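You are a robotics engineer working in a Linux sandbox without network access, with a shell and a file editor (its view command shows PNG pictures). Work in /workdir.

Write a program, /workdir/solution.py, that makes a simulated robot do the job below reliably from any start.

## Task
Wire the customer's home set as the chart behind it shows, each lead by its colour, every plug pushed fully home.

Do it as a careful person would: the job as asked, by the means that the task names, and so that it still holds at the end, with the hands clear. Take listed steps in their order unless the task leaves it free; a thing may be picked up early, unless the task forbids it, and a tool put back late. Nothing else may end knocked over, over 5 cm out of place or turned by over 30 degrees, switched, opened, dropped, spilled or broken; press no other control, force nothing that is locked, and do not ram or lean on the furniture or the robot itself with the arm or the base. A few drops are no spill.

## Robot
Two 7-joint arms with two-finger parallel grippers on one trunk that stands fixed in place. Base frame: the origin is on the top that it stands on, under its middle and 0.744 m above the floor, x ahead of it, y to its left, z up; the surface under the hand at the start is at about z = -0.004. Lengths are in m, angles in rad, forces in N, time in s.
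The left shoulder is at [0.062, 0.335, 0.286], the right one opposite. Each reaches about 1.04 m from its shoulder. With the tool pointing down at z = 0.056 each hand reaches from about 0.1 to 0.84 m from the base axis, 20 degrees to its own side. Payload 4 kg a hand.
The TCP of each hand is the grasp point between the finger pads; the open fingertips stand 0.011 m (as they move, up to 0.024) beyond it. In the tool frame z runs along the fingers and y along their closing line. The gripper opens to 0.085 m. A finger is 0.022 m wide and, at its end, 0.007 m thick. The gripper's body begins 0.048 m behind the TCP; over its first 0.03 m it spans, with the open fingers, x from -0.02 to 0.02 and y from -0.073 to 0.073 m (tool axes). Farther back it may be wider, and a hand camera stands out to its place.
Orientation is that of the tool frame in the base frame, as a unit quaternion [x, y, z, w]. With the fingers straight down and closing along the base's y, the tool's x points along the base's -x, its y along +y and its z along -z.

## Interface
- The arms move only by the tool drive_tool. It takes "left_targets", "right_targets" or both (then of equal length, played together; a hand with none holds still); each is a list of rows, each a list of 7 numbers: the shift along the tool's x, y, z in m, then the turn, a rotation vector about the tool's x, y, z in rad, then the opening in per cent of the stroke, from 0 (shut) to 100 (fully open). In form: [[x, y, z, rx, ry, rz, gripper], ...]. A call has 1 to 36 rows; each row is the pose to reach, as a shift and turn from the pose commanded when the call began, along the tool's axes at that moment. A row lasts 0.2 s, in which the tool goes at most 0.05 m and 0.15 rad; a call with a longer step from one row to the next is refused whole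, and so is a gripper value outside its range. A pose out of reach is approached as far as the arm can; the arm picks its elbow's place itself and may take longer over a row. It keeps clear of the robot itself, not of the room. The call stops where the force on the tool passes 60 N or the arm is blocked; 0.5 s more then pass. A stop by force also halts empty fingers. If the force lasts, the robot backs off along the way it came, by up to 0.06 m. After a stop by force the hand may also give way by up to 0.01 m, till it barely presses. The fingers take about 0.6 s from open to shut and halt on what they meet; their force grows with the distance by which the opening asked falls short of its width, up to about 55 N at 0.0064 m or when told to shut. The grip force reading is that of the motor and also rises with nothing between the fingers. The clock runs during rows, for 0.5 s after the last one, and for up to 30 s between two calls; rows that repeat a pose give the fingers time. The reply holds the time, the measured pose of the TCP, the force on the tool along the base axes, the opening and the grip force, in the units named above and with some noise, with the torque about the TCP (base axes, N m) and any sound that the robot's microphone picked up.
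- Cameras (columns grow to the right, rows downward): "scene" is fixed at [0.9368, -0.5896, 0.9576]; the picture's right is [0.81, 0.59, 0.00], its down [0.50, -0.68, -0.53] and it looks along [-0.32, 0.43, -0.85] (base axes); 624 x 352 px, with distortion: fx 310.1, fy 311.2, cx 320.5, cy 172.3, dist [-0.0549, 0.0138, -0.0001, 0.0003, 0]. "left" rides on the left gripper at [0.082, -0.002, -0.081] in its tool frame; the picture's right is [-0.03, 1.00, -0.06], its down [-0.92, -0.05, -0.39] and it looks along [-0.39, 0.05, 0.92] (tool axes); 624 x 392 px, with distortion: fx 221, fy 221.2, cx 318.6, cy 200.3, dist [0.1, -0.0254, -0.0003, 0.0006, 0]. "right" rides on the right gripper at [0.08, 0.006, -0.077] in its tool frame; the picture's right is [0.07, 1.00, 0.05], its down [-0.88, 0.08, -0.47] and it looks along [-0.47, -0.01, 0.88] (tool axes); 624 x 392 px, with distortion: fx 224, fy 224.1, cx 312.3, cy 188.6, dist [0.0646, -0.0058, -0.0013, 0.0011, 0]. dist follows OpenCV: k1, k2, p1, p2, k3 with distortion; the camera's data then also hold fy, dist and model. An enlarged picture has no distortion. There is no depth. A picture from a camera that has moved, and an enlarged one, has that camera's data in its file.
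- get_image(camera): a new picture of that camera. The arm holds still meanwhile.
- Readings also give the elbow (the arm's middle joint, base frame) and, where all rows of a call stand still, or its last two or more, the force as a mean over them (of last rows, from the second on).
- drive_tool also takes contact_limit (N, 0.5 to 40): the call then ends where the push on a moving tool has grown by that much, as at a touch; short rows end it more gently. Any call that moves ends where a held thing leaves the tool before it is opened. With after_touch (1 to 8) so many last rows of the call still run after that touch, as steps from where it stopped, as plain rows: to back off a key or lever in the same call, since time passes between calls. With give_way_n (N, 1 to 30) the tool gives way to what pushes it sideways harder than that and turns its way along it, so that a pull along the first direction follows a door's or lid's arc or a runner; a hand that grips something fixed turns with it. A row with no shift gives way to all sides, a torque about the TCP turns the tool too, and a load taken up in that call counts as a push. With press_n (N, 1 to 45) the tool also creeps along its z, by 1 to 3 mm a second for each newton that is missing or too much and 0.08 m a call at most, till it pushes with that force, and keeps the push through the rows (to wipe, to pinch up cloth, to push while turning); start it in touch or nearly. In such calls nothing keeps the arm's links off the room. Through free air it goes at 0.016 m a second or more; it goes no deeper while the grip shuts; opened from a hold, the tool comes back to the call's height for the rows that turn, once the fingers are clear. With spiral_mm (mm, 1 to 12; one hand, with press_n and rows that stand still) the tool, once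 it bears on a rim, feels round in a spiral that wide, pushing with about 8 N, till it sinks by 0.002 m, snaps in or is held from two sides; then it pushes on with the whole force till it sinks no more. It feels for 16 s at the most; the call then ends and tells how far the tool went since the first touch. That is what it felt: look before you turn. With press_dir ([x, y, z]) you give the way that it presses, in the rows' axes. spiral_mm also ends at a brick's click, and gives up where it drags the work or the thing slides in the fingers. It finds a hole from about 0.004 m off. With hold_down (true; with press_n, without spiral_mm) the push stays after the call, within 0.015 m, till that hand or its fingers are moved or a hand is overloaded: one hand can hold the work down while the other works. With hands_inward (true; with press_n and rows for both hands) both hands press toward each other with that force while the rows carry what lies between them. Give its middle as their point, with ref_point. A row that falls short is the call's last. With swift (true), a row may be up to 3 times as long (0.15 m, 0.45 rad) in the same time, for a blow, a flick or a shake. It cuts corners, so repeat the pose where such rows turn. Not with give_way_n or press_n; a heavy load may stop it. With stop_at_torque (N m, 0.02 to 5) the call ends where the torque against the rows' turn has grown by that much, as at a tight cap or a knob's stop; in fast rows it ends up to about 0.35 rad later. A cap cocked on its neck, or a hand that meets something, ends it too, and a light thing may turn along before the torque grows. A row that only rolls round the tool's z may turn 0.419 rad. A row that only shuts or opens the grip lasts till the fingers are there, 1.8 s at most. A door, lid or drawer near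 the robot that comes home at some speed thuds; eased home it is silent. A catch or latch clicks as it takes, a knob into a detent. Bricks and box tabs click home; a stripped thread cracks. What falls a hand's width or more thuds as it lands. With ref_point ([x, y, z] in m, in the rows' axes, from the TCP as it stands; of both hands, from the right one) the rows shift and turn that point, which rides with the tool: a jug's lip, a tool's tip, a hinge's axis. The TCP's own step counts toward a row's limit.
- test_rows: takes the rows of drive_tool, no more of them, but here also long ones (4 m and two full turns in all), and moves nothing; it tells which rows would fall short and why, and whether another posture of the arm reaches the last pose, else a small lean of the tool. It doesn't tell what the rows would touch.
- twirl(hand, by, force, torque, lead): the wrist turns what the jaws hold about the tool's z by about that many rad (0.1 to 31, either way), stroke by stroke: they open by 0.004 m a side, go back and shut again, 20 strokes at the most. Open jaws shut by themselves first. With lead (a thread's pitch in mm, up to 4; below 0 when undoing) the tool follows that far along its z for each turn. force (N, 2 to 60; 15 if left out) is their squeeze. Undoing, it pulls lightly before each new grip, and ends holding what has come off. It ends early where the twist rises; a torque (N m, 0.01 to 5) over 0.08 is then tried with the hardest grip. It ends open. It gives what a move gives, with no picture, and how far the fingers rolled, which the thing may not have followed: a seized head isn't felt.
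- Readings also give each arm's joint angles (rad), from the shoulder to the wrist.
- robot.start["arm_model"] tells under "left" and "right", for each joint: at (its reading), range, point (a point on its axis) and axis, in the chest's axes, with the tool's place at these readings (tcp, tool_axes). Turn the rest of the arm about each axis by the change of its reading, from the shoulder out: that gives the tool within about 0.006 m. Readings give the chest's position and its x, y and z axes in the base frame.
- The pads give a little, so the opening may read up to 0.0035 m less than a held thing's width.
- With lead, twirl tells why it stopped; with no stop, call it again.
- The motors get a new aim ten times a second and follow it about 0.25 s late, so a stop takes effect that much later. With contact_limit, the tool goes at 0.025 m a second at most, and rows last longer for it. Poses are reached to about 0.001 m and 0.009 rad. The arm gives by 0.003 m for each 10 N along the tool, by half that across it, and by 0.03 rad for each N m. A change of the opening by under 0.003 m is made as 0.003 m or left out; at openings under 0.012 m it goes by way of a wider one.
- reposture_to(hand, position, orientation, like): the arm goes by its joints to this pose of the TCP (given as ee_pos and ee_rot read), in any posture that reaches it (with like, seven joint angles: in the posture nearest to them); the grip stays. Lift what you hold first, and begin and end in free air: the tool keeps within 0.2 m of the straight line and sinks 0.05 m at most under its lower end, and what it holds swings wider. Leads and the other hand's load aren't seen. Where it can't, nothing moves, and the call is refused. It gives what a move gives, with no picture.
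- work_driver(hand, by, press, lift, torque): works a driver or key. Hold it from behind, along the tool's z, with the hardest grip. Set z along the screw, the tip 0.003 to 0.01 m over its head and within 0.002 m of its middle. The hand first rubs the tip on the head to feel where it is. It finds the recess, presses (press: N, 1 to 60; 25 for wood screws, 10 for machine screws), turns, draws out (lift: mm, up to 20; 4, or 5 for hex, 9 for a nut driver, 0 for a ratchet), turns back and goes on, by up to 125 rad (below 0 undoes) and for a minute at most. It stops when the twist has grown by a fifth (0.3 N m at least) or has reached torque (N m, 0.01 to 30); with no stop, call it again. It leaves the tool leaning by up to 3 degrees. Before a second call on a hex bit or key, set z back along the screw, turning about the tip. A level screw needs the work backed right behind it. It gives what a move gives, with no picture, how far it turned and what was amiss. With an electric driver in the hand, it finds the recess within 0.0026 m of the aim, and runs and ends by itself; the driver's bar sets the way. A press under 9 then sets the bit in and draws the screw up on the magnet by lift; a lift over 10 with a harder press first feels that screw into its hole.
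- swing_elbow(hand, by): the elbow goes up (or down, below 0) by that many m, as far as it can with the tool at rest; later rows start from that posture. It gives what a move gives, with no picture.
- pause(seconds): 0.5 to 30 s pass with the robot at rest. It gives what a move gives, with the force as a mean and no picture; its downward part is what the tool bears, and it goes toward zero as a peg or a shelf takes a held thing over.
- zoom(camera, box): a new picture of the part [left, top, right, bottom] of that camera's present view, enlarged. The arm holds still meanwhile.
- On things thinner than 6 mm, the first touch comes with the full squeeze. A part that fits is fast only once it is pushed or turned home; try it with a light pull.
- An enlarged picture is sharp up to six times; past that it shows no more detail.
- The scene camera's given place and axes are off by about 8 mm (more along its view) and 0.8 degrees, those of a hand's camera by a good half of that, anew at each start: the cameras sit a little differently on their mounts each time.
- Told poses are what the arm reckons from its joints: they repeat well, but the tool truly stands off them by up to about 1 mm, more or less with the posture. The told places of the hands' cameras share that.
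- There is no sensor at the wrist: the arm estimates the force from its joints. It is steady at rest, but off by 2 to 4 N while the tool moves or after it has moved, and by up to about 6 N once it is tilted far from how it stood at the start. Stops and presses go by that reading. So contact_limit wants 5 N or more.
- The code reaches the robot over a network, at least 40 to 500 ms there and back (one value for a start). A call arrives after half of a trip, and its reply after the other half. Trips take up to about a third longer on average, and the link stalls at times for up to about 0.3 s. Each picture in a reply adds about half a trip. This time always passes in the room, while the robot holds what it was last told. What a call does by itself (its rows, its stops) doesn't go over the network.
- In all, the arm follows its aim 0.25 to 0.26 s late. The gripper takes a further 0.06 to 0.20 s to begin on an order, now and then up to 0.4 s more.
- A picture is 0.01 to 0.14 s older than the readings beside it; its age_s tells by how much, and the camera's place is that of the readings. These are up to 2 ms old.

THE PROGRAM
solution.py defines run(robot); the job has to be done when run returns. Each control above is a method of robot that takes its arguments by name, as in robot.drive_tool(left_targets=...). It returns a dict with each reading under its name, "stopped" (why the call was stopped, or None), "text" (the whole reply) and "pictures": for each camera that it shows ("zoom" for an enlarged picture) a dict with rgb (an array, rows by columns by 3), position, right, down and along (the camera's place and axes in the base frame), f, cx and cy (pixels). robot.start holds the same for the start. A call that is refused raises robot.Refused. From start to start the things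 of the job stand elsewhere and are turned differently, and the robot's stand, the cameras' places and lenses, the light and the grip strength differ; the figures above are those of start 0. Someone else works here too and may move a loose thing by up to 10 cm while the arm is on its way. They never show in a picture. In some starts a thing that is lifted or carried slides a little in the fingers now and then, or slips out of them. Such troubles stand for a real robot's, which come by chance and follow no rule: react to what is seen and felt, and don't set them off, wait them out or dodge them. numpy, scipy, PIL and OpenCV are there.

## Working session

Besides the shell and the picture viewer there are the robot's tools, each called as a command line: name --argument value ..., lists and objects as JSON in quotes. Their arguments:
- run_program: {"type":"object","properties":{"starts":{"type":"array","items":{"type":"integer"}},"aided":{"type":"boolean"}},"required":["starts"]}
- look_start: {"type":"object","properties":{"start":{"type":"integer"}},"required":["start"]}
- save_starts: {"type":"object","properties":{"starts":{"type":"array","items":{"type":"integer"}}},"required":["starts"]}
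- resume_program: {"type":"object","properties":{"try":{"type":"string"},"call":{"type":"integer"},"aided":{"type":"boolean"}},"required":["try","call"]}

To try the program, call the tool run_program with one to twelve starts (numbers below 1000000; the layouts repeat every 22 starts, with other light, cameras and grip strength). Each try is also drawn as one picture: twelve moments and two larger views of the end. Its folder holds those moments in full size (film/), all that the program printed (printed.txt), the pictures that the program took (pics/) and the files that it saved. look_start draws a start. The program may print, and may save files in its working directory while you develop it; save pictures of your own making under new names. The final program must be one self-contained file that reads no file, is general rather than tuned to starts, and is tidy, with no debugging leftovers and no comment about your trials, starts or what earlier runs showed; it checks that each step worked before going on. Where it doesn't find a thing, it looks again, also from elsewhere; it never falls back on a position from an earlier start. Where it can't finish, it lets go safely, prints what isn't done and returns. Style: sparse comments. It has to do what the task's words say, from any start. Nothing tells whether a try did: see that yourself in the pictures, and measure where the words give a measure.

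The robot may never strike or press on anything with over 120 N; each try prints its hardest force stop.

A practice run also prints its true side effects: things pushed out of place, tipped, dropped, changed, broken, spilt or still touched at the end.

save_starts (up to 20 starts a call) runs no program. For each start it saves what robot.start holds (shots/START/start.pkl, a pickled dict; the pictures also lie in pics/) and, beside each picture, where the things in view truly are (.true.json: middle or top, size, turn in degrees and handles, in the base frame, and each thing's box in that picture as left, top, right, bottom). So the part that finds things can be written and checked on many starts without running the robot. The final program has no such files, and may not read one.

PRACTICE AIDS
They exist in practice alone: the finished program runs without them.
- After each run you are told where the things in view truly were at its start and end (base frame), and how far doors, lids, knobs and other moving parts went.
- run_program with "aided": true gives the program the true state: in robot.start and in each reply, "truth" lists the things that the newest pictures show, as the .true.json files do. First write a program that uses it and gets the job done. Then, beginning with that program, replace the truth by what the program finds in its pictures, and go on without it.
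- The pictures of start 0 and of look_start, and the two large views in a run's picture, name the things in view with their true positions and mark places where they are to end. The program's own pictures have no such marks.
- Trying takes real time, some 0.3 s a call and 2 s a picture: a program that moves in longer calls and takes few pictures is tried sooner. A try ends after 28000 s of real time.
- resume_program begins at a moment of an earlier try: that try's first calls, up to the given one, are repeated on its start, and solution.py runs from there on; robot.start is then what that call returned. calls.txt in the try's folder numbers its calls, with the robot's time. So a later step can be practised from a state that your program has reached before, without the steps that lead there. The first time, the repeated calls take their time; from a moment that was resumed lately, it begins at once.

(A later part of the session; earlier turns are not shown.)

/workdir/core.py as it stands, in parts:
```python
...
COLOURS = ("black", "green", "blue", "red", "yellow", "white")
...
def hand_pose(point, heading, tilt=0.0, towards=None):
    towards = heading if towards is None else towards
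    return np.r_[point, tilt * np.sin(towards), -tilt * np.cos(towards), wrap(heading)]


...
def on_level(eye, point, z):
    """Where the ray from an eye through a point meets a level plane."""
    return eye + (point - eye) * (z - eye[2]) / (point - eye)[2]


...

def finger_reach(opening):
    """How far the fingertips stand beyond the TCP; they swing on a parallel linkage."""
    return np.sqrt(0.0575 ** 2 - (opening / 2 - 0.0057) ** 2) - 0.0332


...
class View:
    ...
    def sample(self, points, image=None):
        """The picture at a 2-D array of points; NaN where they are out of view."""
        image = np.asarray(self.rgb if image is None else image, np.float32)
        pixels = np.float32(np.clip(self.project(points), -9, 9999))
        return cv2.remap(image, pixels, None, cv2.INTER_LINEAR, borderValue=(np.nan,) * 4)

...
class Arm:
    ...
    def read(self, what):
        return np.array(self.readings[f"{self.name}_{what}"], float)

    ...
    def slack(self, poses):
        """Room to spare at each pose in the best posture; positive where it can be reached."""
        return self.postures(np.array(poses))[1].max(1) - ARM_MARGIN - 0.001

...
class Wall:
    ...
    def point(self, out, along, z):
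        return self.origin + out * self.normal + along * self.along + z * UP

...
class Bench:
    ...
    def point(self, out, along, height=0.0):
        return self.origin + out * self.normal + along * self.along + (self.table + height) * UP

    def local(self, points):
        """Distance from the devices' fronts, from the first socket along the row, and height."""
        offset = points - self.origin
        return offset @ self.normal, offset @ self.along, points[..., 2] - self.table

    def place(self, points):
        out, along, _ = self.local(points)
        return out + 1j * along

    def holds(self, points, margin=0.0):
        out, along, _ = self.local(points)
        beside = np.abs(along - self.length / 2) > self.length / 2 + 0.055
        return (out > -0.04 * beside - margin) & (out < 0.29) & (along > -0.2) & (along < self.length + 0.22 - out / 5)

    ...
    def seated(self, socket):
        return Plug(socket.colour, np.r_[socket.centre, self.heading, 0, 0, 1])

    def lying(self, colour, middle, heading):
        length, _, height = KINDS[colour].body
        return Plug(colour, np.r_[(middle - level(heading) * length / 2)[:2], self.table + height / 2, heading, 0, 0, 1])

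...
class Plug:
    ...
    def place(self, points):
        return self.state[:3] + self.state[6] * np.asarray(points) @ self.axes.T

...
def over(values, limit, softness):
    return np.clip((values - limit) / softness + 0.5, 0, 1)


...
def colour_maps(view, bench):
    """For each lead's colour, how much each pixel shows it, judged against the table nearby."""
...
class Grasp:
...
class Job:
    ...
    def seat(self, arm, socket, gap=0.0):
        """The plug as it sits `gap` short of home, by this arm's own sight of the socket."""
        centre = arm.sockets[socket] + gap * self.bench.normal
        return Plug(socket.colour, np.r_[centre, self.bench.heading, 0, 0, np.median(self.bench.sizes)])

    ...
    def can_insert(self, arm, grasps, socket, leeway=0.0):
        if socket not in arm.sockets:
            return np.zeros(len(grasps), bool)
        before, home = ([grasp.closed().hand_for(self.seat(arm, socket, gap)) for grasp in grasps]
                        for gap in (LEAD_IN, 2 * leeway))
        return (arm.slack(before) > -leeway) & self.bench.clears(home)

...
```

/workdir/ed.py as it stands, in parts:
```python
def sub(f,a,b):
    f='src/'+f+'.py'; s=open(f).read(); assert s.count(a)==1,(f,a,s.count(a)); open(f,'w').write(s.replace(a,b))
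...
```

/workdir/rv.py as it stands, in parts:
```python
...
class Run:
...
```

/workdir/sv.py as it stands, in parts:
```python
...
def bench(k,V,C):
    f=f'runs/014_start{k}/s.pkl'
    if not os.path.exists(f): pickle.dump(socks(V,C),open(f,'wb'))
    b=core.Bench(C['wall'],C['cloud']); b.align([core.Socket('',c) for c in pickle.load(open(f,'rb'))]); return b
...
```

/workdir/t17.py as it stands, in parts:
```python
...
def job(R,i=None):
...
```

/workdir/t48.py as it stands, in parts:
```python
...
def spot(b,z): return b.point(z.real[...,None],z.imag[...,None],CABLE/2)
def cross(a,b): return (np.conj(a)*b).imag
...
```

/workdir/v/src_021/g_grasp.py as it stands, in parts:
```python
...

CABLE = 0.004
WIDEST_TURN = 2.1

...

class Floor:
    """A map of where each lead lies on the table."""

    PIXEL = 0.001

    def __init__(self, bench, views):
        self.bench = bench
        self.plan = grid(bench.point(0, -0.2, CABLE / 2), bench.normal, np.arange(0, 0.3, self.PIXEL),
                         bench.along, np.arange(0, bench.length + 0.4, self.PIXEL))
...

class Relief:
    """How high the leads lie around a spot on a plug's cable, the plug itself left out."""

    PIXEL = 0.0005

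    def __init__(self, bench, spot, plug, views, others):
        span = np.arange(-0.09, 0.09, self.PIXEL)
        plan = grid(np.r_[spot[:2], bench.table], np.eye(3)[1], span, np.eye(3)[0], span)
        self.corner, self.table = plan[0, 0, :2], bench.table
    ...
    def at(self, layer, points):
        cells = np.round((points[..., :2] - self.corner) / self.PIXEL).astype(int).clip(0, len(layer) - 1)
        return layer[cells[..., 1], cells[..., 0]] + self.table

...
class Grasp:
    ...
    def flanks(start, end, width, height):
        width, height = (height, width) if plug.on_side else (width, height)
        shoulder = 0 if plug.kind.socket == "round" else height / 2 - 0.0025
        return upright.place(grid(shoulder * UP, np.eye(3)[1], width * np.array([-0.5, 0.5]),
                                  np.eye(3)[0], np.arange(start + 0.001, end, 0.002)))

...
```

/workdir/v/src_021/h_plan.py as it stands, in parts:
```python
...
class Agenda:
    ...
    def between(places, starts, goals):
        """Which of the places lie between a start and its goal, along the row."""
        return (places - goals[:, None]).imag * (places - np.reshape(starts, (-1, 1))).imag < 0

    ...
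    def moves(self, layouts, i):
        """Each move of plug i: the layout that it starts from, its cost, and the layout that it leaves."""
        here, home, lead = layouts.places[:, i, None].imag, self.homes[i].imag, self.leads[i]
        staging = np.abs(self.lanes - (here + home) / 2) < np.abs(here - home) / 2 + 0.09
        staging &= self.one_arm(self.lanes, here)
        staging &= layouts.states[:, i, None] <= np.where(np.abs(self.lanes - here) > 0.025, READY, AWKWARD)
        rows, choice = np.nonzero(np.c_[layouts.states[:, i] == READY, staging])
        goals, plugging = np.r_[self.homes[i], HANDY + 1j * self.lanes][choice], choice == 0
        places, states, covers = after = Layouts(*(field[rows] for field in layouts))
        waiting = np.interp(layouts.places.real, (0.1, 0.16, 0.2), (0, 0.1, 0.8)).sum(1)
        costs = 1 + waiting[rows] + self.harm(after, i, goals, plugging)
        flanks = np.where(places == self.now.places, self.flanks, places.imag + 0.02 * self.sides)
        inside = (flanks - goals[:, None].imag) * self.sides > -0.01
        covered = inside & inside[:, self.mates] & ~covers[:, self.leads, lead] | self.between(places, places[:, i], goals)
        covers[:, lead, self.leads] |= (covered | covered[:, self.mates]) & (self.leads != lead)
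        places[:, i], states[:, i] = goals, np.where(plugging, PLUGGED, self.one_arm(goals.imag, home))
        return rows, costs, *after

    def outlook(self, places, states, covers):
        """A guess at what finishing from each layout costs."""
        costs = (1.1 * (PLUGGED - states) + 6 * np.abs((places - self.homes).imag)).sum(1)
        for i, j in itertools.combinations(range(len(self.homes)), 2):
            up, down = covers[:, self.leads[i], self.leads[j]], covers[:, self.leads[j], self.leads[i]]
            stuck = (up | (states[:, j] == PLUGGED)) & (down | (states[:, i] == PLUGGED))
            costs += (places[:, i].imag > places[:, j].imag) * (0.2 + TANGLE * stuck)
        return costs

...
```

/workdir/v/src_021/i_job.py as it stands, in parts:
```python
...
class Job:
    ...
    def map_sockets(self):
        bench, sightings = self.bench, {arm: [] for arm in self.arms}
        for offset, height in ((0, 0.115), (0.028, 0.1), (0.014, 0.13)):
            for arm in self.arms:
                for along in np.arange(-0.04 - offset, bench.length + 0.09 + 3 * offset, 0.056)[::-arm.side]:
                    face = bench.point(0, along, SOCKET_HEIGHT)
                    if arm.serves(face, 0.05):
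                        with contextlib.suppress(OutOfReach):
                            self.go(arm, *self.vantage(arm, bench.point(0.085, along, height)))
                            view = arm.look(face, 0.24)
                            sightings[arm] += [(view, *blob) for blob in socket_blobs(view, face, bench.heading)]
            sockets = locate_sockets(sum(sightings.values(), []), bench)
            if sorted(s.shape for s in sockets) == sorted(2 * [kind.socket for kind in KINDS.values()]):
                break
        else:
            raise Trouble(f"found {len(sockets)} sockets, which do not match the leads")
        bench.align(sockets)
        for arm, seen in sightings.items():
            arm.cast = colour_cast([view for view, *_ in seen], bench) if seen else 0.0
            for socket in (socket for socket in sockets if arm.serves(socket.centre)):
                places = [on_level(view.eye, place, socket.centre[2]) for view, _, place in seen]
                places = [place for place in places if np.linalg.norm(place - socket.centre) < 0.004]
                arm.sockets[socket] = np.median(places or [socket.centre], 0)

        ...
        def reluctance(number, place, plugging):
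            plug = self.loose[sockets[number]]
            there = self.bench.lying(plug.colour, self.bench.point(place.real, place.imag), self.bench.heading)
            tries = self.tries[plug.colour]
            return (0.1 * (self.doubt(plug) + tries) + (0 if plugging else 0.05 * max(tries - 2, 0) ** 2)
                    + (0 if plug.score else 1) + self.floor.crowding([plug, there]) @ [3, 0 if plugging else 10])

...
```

```bash
cd /workdir && cat > t52.py <<'E'
from t17 import *
for n in sys.argv[1:]:
  R=Run(n); b=R.bench; j=job(R); print(n,'wall',b.local(R.wall.origin)[0],R.wall.top-b.table,np.degrees(b.heading),np.linalg.norm(R.wall.origin))
  for k in (0,9,10,11):
    s=b.sockets[k]; al=b.local(s.centre)[1]
    for arm in j.arms:
        if s not in arm.sockets: continue
        o=''
        for t in (0.13,0.21,0.26,0.3,0.37):
            outs=np.arange(0.0,0.2,0.002); sl=arm.slack([hand_pose(b.lying(s.colour,b.point(x,al),b.heading).place([0.02-0.02*t,0,0.02]),b.heading,t) for x in outs])
            p=j.seat(arm,s); G=[Grasp(hand_pose(p.place([bh-0.02*t,0,0.02]),b.heading,t),p,0.02,0.026,True) for bh in(0.015,0.018,0.021,0.024,0.028)]
            o+=' t%.2f: out<=%d ins %s'%(t,1000*outs[sl>0].max(initial=0),''.join('01'[int(x)] for x in j.can_insert(arm,G,s)))
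        print(k,arm.name,o)
E
python3 t52.py 021_start79 021_start67; python3 - <<'E'
import glob,os
for d in sorted(glob.glob('/workdir/runs/01[678]_start*')):
    k=int(d.split('start')[1])
    if k in(13,16,17,18,19): print(d,open(d+'/printed.txt').read()[:400])
E
```

```text
021_start79 wall -0.2583337194584649 0.3997629398922007 -13.442071053424444 0.3953186640271327
0 right  t0.13: out<=90 ins 01111 t0.21: out<=114 ins 00111 t0.26: out<=126 ins 00111 t0.30: out<=136 ins 00011 t0.37: out<=152 ins 00000
9 left  t0.13: out<=0 ins 00000 t0.21: out<=0 ins 00000 t0.26: out<=0 ins 00000 t0.30: out<=0 ins 00000 t0.37: out<=0 ins 00000
9 right  t0.13: out<=30 ins 01111 t0.21: out<=54 ins 01111 t0.26: out<=68 ins 00111 t0.30: out<=78 ins 00011 t0.37: out<=96 ins 00000
10 left  t0.13: out<=0 ins 00000 t0.21: out<=0 ins 00000 t0.26: out<=0 ins 00110 t0.30: out<=0 ins 00011 t0.37: out<=0 ins 00000
10 right  t0.13: out<=0 ins 00000 t0.21: out<=16 ins 01111 t0.26: out<=30 ins 00111 t0.30: out<=40 ins 00011 t0.37: out<=56 ins 00000
11 left  t0.13: out<=14 ins 01100 t0.21: out<=34 ins 01111 t0.26: out<=46 ins 00111 t0.30: out<=54 ins 00011 t0.37: out<=62 ins 00000
11 right  t0.13: out<=0 ins 00000 t0.21: out<=0 ins 00000 t0.26: out<=0 ins 00000 t0.30: out<=0 ins 00000 t0.37: out<=0 ins 00000
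021_start67 wall -0.2586042450258355 0.4007998919766039 7.09297550226258 0.37054723025368375
0 right  t0.13: out<=72 ins 11111 t0.21: out<=96 ins 01111 t0.26: out<=110 ins 00111 t0.30: out<=122 ins 00011 t0.37: out<=140 ins 00000
9 left  t0.13: out<=84 ins 01111 t0.21: out<=108 ins 00111 t0.26: out<=122 ins 00111 t0.30: out<=132 ins 00011 t0.37: out<=148 ins 00000
10 left  t0.13: out<=94 ins 01111 t0.21: out<=116 ins 00111 t0.26: out<=130 ins 00111 t0.30: out<=140 ins 00011 t0.37: out<=156 ins 00000
11 left  t0.13: out<=104 ins 01111 t0.21: out<=126 ins 00111 t0.26: out<=140 ins 00111 t0.30: out<=150 ins 00011 t0.37: out<=166 ins 00000
/workdir/runs/016_start16 open: ['red', 'yellow', 'blue', 'white']

/workdir/runs/016_start17 CRASH Trouble('the right arm cannot get there over the partition') [('run', 1313), ('wire', 1294), ('survey', 1055), ('make_way', 995), ('travel', 365)]

/workdir/runs/017_start16 step [ 0.6383  0.2692  0.0477 -0.0015 -0.0121  0.084 ] [8.2, -0.1, 0.8] 0.0206 False None
step [ 0.6365  0.2689  0.0475 -0.0017 -0.0061  0.084 ] [13.9, 1.6, -0.9] 0.0206 False None
step [ 0.6363  0.2689  0.0477 -0.0057 -0.0082  0.08  ] [25.6, 2.3, -3.2] 0.0206 False None
step [ 0.6363  0.2689  0.0476  0.0003 -0.008   0.086 ] [27.1, 2.0, -0.7] 0.0206 False None
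step [ 0.6363  0.2688  0.0474  0.0001
```

```bash
cd /workdir && git mv 2>/dev/null; mv src/i_job.py src/j_job.py && mv src/h_plan.py src/i_plan.py && mv src/g_grasp.py src/h_grasp.py && cat > src/g_lead.py <<'E'
# Leads. A place on the table is a complex number: distance from the devices + i * distance along the row.

CABLE, CABLE_LENGTH, STRIDE = 0.004, 0.375, 0.005


def nearest_view(views, plugs):
    middle = np.mean([plug.place([0.1, 0, 0]) for plug in plugs], 0)
    return min(views, key=lambda view: np.linalg.norm(view.eye - middle))


def apparent(view, bench, point):
    return bench.place(on_level(view.eye, point, bench.table + CABLE / 2))


def follow_cable(view, bench, plug, mate=None):
    """Beam search for the apparent places of a cable, from a plug's tail to its mate's."""
    def outlet(plug):
        tail = apparent(view, bench, plug.tail)
        return tail, STRIDE * np.exp(1j * np.angle(tail - apparent(view, bench, plug.middle)))

    maps = colour_maps(view, bench)
    likely = np.maximum(cv2.GaussianBlur(maps[plug.colour], (0, 0), 1.2), 0.55 * np.max([maps[c] for c in COLOURS], 0))
    (start, way), (goal, back) = outlet(plug), outlet(mate or plug)
    paths, costs, best = np.array([[start - way, start]]), np.zeros(1), (np.inf, None)
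    bends = np.linspace(-0.6, 0.6, 11)
    for left in np.arange(CABLE_LENGTH, -0.05, -STRIDE):
        ways = np.outer(paths[:, -1] - paths[:, -2], np.exp(1j * bends))
        ends = paths[:, -1:] + ways
        seen = view.sample(bench.spot(ends, CABLE / 2), likely)
        seen = np.where(np.isfinite(seen) & (ends.real > -0.01), seen, 0.55)
        costs, ends, ways = (costs[:, None] + 0.8 - seen + 2 * bends ** 2).ravel(), ends.ravel(), ways.ravel()
        short, askew = np.abs([ends - goal, ways + back]) * bool(mate)
        order = np.argsort(costs + 300 * np.maximum(short - left - 0.03, 0))
        cells = np.round(ends / 0.004) + np.pi * np.round(np.angle(ways) / 0.3)
        kept = order[first_of_each(cells[order])[:1000]]
        final = (costs + (left / 0.02) ** 2 + 300 * short + 400 * askew)[kept]
        paths, costs = np.c_[paths[kept // len(bends)], ends[kept]], costs[kept]
        if final.min() < best[0]:
            best = final.min(), paths[final.argmin(), 1:]
    return best[1]


class Floor:
    """Where the leads run and how they cross.

    covers[a, b] tells that lead a lies on lead b somewhere; links[a, b] sums the signs of their
    crossings, and is beyond 1 or -1 where they are hooked into each other.
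    """

    def __init__(self, bench, views, loose):
        self.bench, self.traces, self.strands = bench, {}, {}
        self.plugs = {s: loose.get(s) or bench.seated(s) for s in bench.sockets if s.filled or s in loose}
        leads = [tuple(socket for socket in self.plugs if socket.colour == colour) for colour in COLOURS]
        for lead in filter(None, leads):
            view = nearest_view(views, [self.plugs[socket] for socket in lead])
            places, heights = self.course(view, lead)
            places += (bench.place(view.eye) - places) * (heights - CABLE / 2) / bench.local(view.eye)[2]
            points = bench.spot(places, heights)
            self.strands.update(zip(lead, (points, points[::-1])))
        self.covers, self.links = np.zeros((len(leads),) * 2, bool), np.zeros((len(leads),) * 2, np.int8)
        for a, b in itertools.combinations(np.flatnonzero([*map(len, leads)]), 2):
            first, second = (bench.place(self.strands[leads[k][0]]).imag for k in (a, b))
            if np.abs(first[:, None] - second).min() < 0.01:
                view = nearest_view(views, [self.plugs[socket] for socket in leads[a] + leads[b]])
                self.covers[a, b], self.covers[b, a], self.links[a, b] = self.relate(view, leads[a], leads[b])
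        self.links += self.links.T

    def course(self, view, lead):
        """Apparent places and likely heights along a lead, from one plug's front to the other's."""
        plugs = [self.plugs[socket] for socket in lead]
        if (view, lead) not in self.traces:
            self.traces[view, lead] = follow_cable(view, self.bench, *plugs)
        first, last = ([apparent(view, self.bench, plug.place([x, 0, 0])) for x in np.arange(0, 0.034, STRIDE)]
                       for plug in plugs)
        places = np.r_[first, self.traces[view, lead], last[::-1]]
        sag = np.interp(STRIDE * np.arange(len(places)), (0.04, 0.15), (1, 0))
        rises = [self.bench.local(plug.middle)[2] - CABLE / 2 for plug in plugs]
        return places, CABLE / 2 + np.dot(rises, [sag, sag[::-1]])

    def relate(self, view, *leads):
        """Whether the first lead lies on the second, the second on the first, and their link."""
        def extended(lead):
            # Each plug is taken as lifted and drawn straight in, so that all ends stand in one row.
            places, heights = self.course(view, lead)
            middles = self.bench.place(np.array([self.plugs[socket].middle for socket in lead]))
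            inner, row = 1j * places[[0, -1]].imag - 0.1, 1j * middles.imag - 0.2
            lifted = np.maximum(heights[[0, -1]], 0.015) + 0.01 * middles.real
            return (np.r_[row[0], inner[0], places, inner[1], row[1]],
                    np.r_[lifted[[0, 0]], heights[:-1], lifted[[1, 1]]])

        (a, a_heights), (b, b_heights) = map(extended, leads)
        da, db, apart = np.diff(a)[:, None], np.diff(b), b[:-1] - a[:-1, None]
        sense = (da.conj() * db).imag + 1e-15
        on_a, on_b = (apart.conj() * db).imag / sense, (apart.conj() * da).imag / sense
        i, j = np.nonzero((np.floor(on_a) == 0) & (np.floor(on_b) == 0))
        real = (np.minimum(i, j) > 1) & (i < len(a) - 3) & (j < len(b) - 3)
        if not real.any():
            return False, False, 0
        maps, reach = colour_maps(view, self.bench), np.linspace(-0.4, 0.4, 5)
        probes = (a[i] + on_a[i, j] * da[i, 0])[:, None] + np.c_[da[i] * reach, db[j, None] * reach]
        votes = view.sample(self.bench.spot(probes, CABLE / 2), maps[leads[0][0].colour] - maps[leads[1][0].colour])
        votes = np.where(real, np.nan_to_num(votes).mean(1), np.sign(a_heights[i] - b_heights[j]))
        on_top = votes + 0.3 * np.sign(votes[real].sum()) > 0
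        return on_top[real].any(), (~on_top[real]).any(), np.sign(sense[i, j]) @ np.where(on_top, 1, -1)

    def half(self, socket):
        """The places of a socket's plug and of the half of the lead next to it."""
        return self.bench.place(np.array_split(self.strands[socket], 2)[0])

    def crowding(self, colour, places):
        return sum(hindrance(self.half(s), s.filled, places) for s in self.strands if s.colour != colour)


def hindrance(strand, plugged, places):
    """How much a plug with its half of a lead bars the fingers from a plug at each of the places."""
    strand = np.complex64(strand)[..., None]
    tall = over(0.1 if plugged else 0.04, np.abs(strand - strand[..., :1, :]), 0.03)
    return ((1.3 + 4 * tall) * over(0.018 + 0.01 * tall, np.abs(strand - np.complex64(places)), 0.024)).max(-2)


E
cat > src/i_plan.py <<'E'
# The order of the moves

AWKWARD, READY, PLUGGED = range(3)
TANGLE, BEAM = 8, 1200

# Each field has a first axis that counts layouts; spots tells for each plug the number of its place.
Layouts = collections.namedtuple("Layouts", "spots covers links")


def between(places, starts, goals):
    """Which of the places lie between a start and its goal, along the row."""
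    return (places - goals[:, None]).imag * (places - np.reshape(starts, (-1, 1))).imag < 0


def likely_halves(end, mates):
    """The course of a lead's half from one end, for each place of its other end."""
    angles, half = np.linspace(-0.08, 1.8, 24), (mates[:, None] - end) / 2
    bulge = 0.9 * np.sqrt(np.maximum((0.52 * CABLE_LENGTH) ** 2 - np.abs(half) ** 2, 0.002))
    return end + half * (1 - np.cos(angles)) + bulge * np.sin(angles)


def hooks(links):
    return np.maximum(np.abs(links) - 1, 0)


class Agenda:
    """Orders the moves so that no lead gets twisted, taut, hooked into another or laid on a loose plug.

    The places are where the plugs are now, their homes, and spare ones. states[i, p] tells how plug i
    would lie at place p, and ways[p, q] that one arm gets from place p to place q.
    """

    def __init__(self, sockets, floor, places, states, ways, remote, fatigue):
        self.places, self.states, self.remote, self.fatigue = places, states, remote, fatigue
        self.numbers = numbers = np.arange(len(sockets))
        self.homes = numbers + len(sockets)
        self.leads = np.array([COLOURS.index(socket.colour) for socket in sockets])
        self.mates = ((self.leads == self.leads[:, None]) & (numbers != numbers[:, None])).argmax(1)
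        self.sides = np.sign(numbers - self.mates)
        self.ways = ways & (np.arange(len(places)) > self.homes[-1])
        self.bars = np.array([hindrance(likely_halves(place, places), plugged, places)
                              for place, plugged in zip(places, states.max(0) == PLUGGED)])
        self.flanks = places.imag + 0.02 * self.sides[:, None]
        for i, (socket, side) in enumerate(zip(sockets, self.sides)):
            if socket in floor.strands:
                self.bars[i, self.mates[i]] = hindrance(floor.half(socket), socket.filled, places)
                self.flanks[i, i] = side * (side * floor.half(socket).imag).max()
        self.now = Layouts(np.uint8(numbers[None]), floor.covers[None], (floor.links * (hooks(floor.links) > 0))[None])

    def strain(self, i, span, loose_ends):
        """What it costs if plug i comes to lie that far from its mate."""
        return (TANGLE * over(0.025, span.imag * self.sides[i], 0.04) + 30 * np.maximum(np.abs(span) - 0.24, 0)
                + 4 * np.maximum(np.abs(span.imag) - 0.13, 0) * loose_ends)

    def barred(self, spots, i, at):
        return self.bars[spots, spots[:, self.mates], at[:, None]] * (self.leads != self.leads[i])

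    def moves(self, layouts, i):
        """Each move of plug i: the layout that it starts from, its cost, and the layout that it leaves."""
        mate, lead, state, lanes = self.mates[i], self.leads[i], self.states[i], self.places.imag
        here, home = lanes[:, None], lanes[self.homes[i]]
        allowed = self.ways & (np.abs(lanes - (here + home) / 2) < np.abs(here - home) / 2 + 0.11)
        allowed &= (state[:, None] < PLUGGED) & ((np.abs(lanes - here) > 0.025) | (state[:, None] == AWKWARD))
        allowed[:, self.homes[i]] = state == READY
        rows, goals = np.nonzero(allowed[layouts.spots[:, i]])
        spots, covers, links = after = Layouts(*(field[rows] for field in layouts))
        places, loose = self.places[spots], self.states[self.numbers, spots] < PLUGGED
        goal, staging, others = self.places[goals], state[goals] < PLUGGED, self.leads != lead

        waiting = np.interp(self.places.real, (0.1, 0.16, 0.2), (0, 0.1, 0.6))[layouts.spots].sum(1)
        costs = 1 + (waiting + 0.5 * hooks(layouts.links).sum((1, 2)))[rows]
        costs += self.barred(spots, i, spots[:, i]).sum(1) + staging * (self.barred(spots, i, goals).sum(1) + self.fatigue[i])
        costs += self.strain(i, goal - places[:, mate], 1 * staging + loose[:, mate])
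        costs += 4 * (self.remote[i] & (spots[:, i] == i) & (places[:, mate].real > 0.11))

        crossed = between(places, places[:, i], goal) & others
        turns = (crossed * self.sides) @ (self.leads[:, None] == np.arange(len(COLOURS)))
        hooked = hooks(links[:, lead])
        link = links[:, lead] + (hooked > 0) * turns * self.sides[i] * np.sign(goal.imag - places[:, i].imag)[:, None]
        eased, beneath = hooks(link) < hooked, covers[:, :, lead] | (hooked > 0)
        costs += (crossed * (TANGLE * (beneath & ~eased)[:, self.leads] + 0.2 * ~loose)).sum(1)
        costs += np.abs(goal - places[:, i]) * (1.5 * (beneath[:, self.leads] & loose).sum(1) + 15 * hooks(link).sum(1))

        inside = (self.flanks[self.numbers, spots] - goal[:, None].imag) * self.sides > -0.01
        covered = others & inside & inside[:, self.mates] & ~beneath[:, self.leads] | crossed
        covers[:, lead, self.leads] |= covered | covered[:, self.mates]
        covers[:, lead] &= ~eased
        covers[:, :, lead] |= eased
        links[:, lead] = links[:, :, lead] = link * (hooks(link) > 0)
        spots[:, i] = goals
        return rows, costs, *after

    def outlook(self, spots, covers, links):
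        """A guess at what finishing from each layout costs."""
        lanes, states = self.places.imag[spots], self.states[self.numbers, spots]
        costs = (1.1 * (PLUGGED - states) + 6 * np.abs(lanes - self.places.imag[self.homes])).sum(1)
        costs += 2 * hooks(links).sum((1, 2))
        plugged = states == PLUGGED
        for i in self.numbers:
            barred = self.barred(spots, i, spots[:, i])
            costs += ~plugged[:, i] * np.where(plugged, barred, np.minimum(barred, 0.4)).sum(1)
        for i, j in itertools.combinations(self.numbers, 2):
            up, down = covers[:, self.leads[i], self.leads[j]], covers[:, self.leads[j], self.leads[i]]
            costs += (lanes[:, i] > lanes[:, j]) * (0.2 + TANGLE * ((up | plugged[:, j]) & (down | plugged[:, i])))
        return costs

    def plan(self, reluctance):
        """Beam search to the end of the job; each move is the number of a plug and that of a place."""
        layouts, spent, plans, best = self.now, np.zeros(1), [[]], (np.inf, None)
        while len(spent) and len(plans[0]) < 45:
            found = []
            for i in self.numbers:
                rows, costs, *after = self.moves(layouts, i)
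                costs += spent[rows] + (0 if plans[0] else reluctance[i])
                guess = costs + self.outlook(*after)
                good = np.argsort(guess)[:4 * BEAM]
                found.append([field[good] for field in (guess, costs, rows, np.full(len(rows), i), *after)])
            guess, spent, rows, moved, spots, covers, links = map(np.concatenate, zip(*found))
            lanes, states = self.places.imag[spots], self.states[self.numbers, spots]
            kinds = np.c_[states, lanes.argsort(1), np.searchsorted(self.places.imag[self.homes], lanes), links.sum(1)]
            order = np.argsort(guess)
            kept = order[first_of_each(kinds[order] @ np.sqrt(np.pi + np.arange(kinds.shape[1])))[:BEAM]]
            plans = {k: plans[rows[k]] + [(moved[k], spots[k, moved[k]])] for k in kept}
            to_do = (PLUGGED - states[kept]).sum(1)
            best = min([best, *((spent[k], plans[k]) for k in kept[to_do == 0])])
            kept = kept[(to_do > 0) & (spent[kept] + to_do < best[0])]
            layouts, spent, plans = Layouts(spots[kept], covers[kept], links[kept]), spent[kept], [plans[k] for k in kept]
        self.cost = best[0]  # dev
        return best[1] or plans[0]


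E
python3 - <<'E'
from ed import *
sub('a_base','''def finger_reach(opening):''','''def first_of_each(values):
    return np.sort(np.unique(values, return_index=True)[1])


def finger_reach(opening):''')
sub('e_socket','''    def holds(self''','''    def spot(self, places, heights=0.0):
        return self.point(*(np.asarray(v)[..., None] for v in (places.real, places.imag, heights)))

    def holds(self''')
sub('h_grasp','CABLE = 0.004\n','')
between('h_grasp','class Floor:','class Relief:','')
E
grep -n "floor\|agenda\|covers\|handled\|tries\|HANDY\|HALF_LEAD" src/j_job.py | cut -c1-170
```

```text
14:        self.wall = self.bench = self.floor = self.agenda = None
16:        self.covers, self.handled = np.zeros((len(COLOURS),) * 2, bool), np.zeros(len(COLOURS))
17:        self.tries = dict.fromkeys(COLOURS, 0)
158:        run = sorted((spot for spot in self.floor.cable(plug) if 0.15 < spot[2] < 0.5), key=lambda spot: -spot[2])
173:        self.floor, self.loose = Floor(bench, views), {}
186:        self.floor.prune([*self.loose.values(), *bench.plugged()])
187:        seen, touching = self.floor.layering()
188:        known = seen | self.covers & ~seen.T
189:        self.covers = touching & (known | (self.handled[:, None] > self.handled) & ~known.T)
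252:            tries = self.tries[plug.colour]
253:            return (0.1 * (self.doubt(plug) + tries) + (0 if plugging else 0.05 * max(tries - 2, 0) ** 2)
254:                    + (0 if plug.score else 1) + self.floor.crowding([plug, there]) @ [3, 0 if plugging else 10])
257:        self.agenda = Agenda(self.bench, self.floor, self.covers, self.loose, ready)
258:        number, place, plugging = self.agenda.first_move(reluctance)
259:        socket, mate = sockets[number], sockets[self.agenda.mates[number]]
263:                socket, place, plugging = mate, HANDY + 1j * along, False
275:        doubt = self.doubt(plug) + self.tries[plug.colour] // 4
294:        run = self.floor.cable(plug)
297:                run = [(point, heading, distance if distance < rest else 2 * HALF_LEAD - min(rest, HALF_LEAD))
298:                       for (point, heading, distance), (*_, rest) in zip(run, self.floor.cable(mate))]
304:        costs = [distance for *_, distance in run] + 0.4 * self.floor.crowding(stand_ins)
314:        bench, plug, agenda = self.bench, grasp.plug, self.agenda
342:                taut = abs(bench.place(spot) - agenda.now.places[0, agenda.mates[number]]) + trail - 0.33
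346:        costs += 10 * self.floor.crowding(goals) + 40 * np.maximum(0.05 - places.real, 0)
348:        astray = np.delete(agenda.between(agenda.now.places, place, places), number, 1).sum(1)
349:        harm = agenda.harm(agenda.now, number, places, np.zeros(len(places), bool))
351:        costs += self.chance.uniform(0, 0.1 * self.tries[plug.colour], len(costs))
497:        note("attempt", arm=arm.name, plug=plug, socket=self.bench.sockets.index(socket), free=plugging, place=place, plan=self.agenda.plan)
514:        self.handled[COLOURS.index(plug.colour)] = self.readings["clock"]
562:            note("survey", plugs=list(self.loose.values()), numbers=[sockets.index(s) for s in self.loose], missing=len(self.open_sockets()) - sum(p.score > 0 for p i
571:                    self.tries[socket.colour] = 0 if socket.filled else self.tries[socket.colour] + 1
```

```bash
cd /workdir && ls && wc -l src/*.py
```

```text
av.py
ba0.py
ba1.py
build.sh
cam.py
core.py
cv.py
dev_collect.py
dev_push.py
dev_touch.py
devlog.py
ed.py
fake.py
lg.py
lib0.py
log.pkl
mkresume.py
mont.py
ov.py
pics
pv.py
reach.py
runs
rv.py
shots
solution.py
src
start0
survey0.py
sv.py
t1.py
t10.py
t11.py
t12.py
t13.py
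t14.py
t15.py
t16.py
t17.py
t18.py
t19.py
t2.py
t20.py
t21.py
t22.py
t23.py
t24.py
t25.py
t26.py
t27.py
t28.py
t29.py
t3.py
t30.py
t31.py
t32.py
t33.py
t34.py
t35.py
t36.py
t37.py
t38.py
t39.py
t4.py
t40.py
t41.py
t42.py
t43.py
t44.py
t45.py
t46.py
t47.py
t48.py
t49.py
t5.py
t50.py
t51.py
t52.py
t6.py
t7.py
t8.py
t9.py
v
   117 src/a_base.py
   134 src/b_view.py
   225 src/c_arm.py
    84 src/d_wall.py
   134 src/e_socket.py
   316 src/f_plug.py
   120 src/g_lead.py
   171 src/h_grasp.py
   131 src/i_plan.py
   609 src/j_job.py
  2041 total
```

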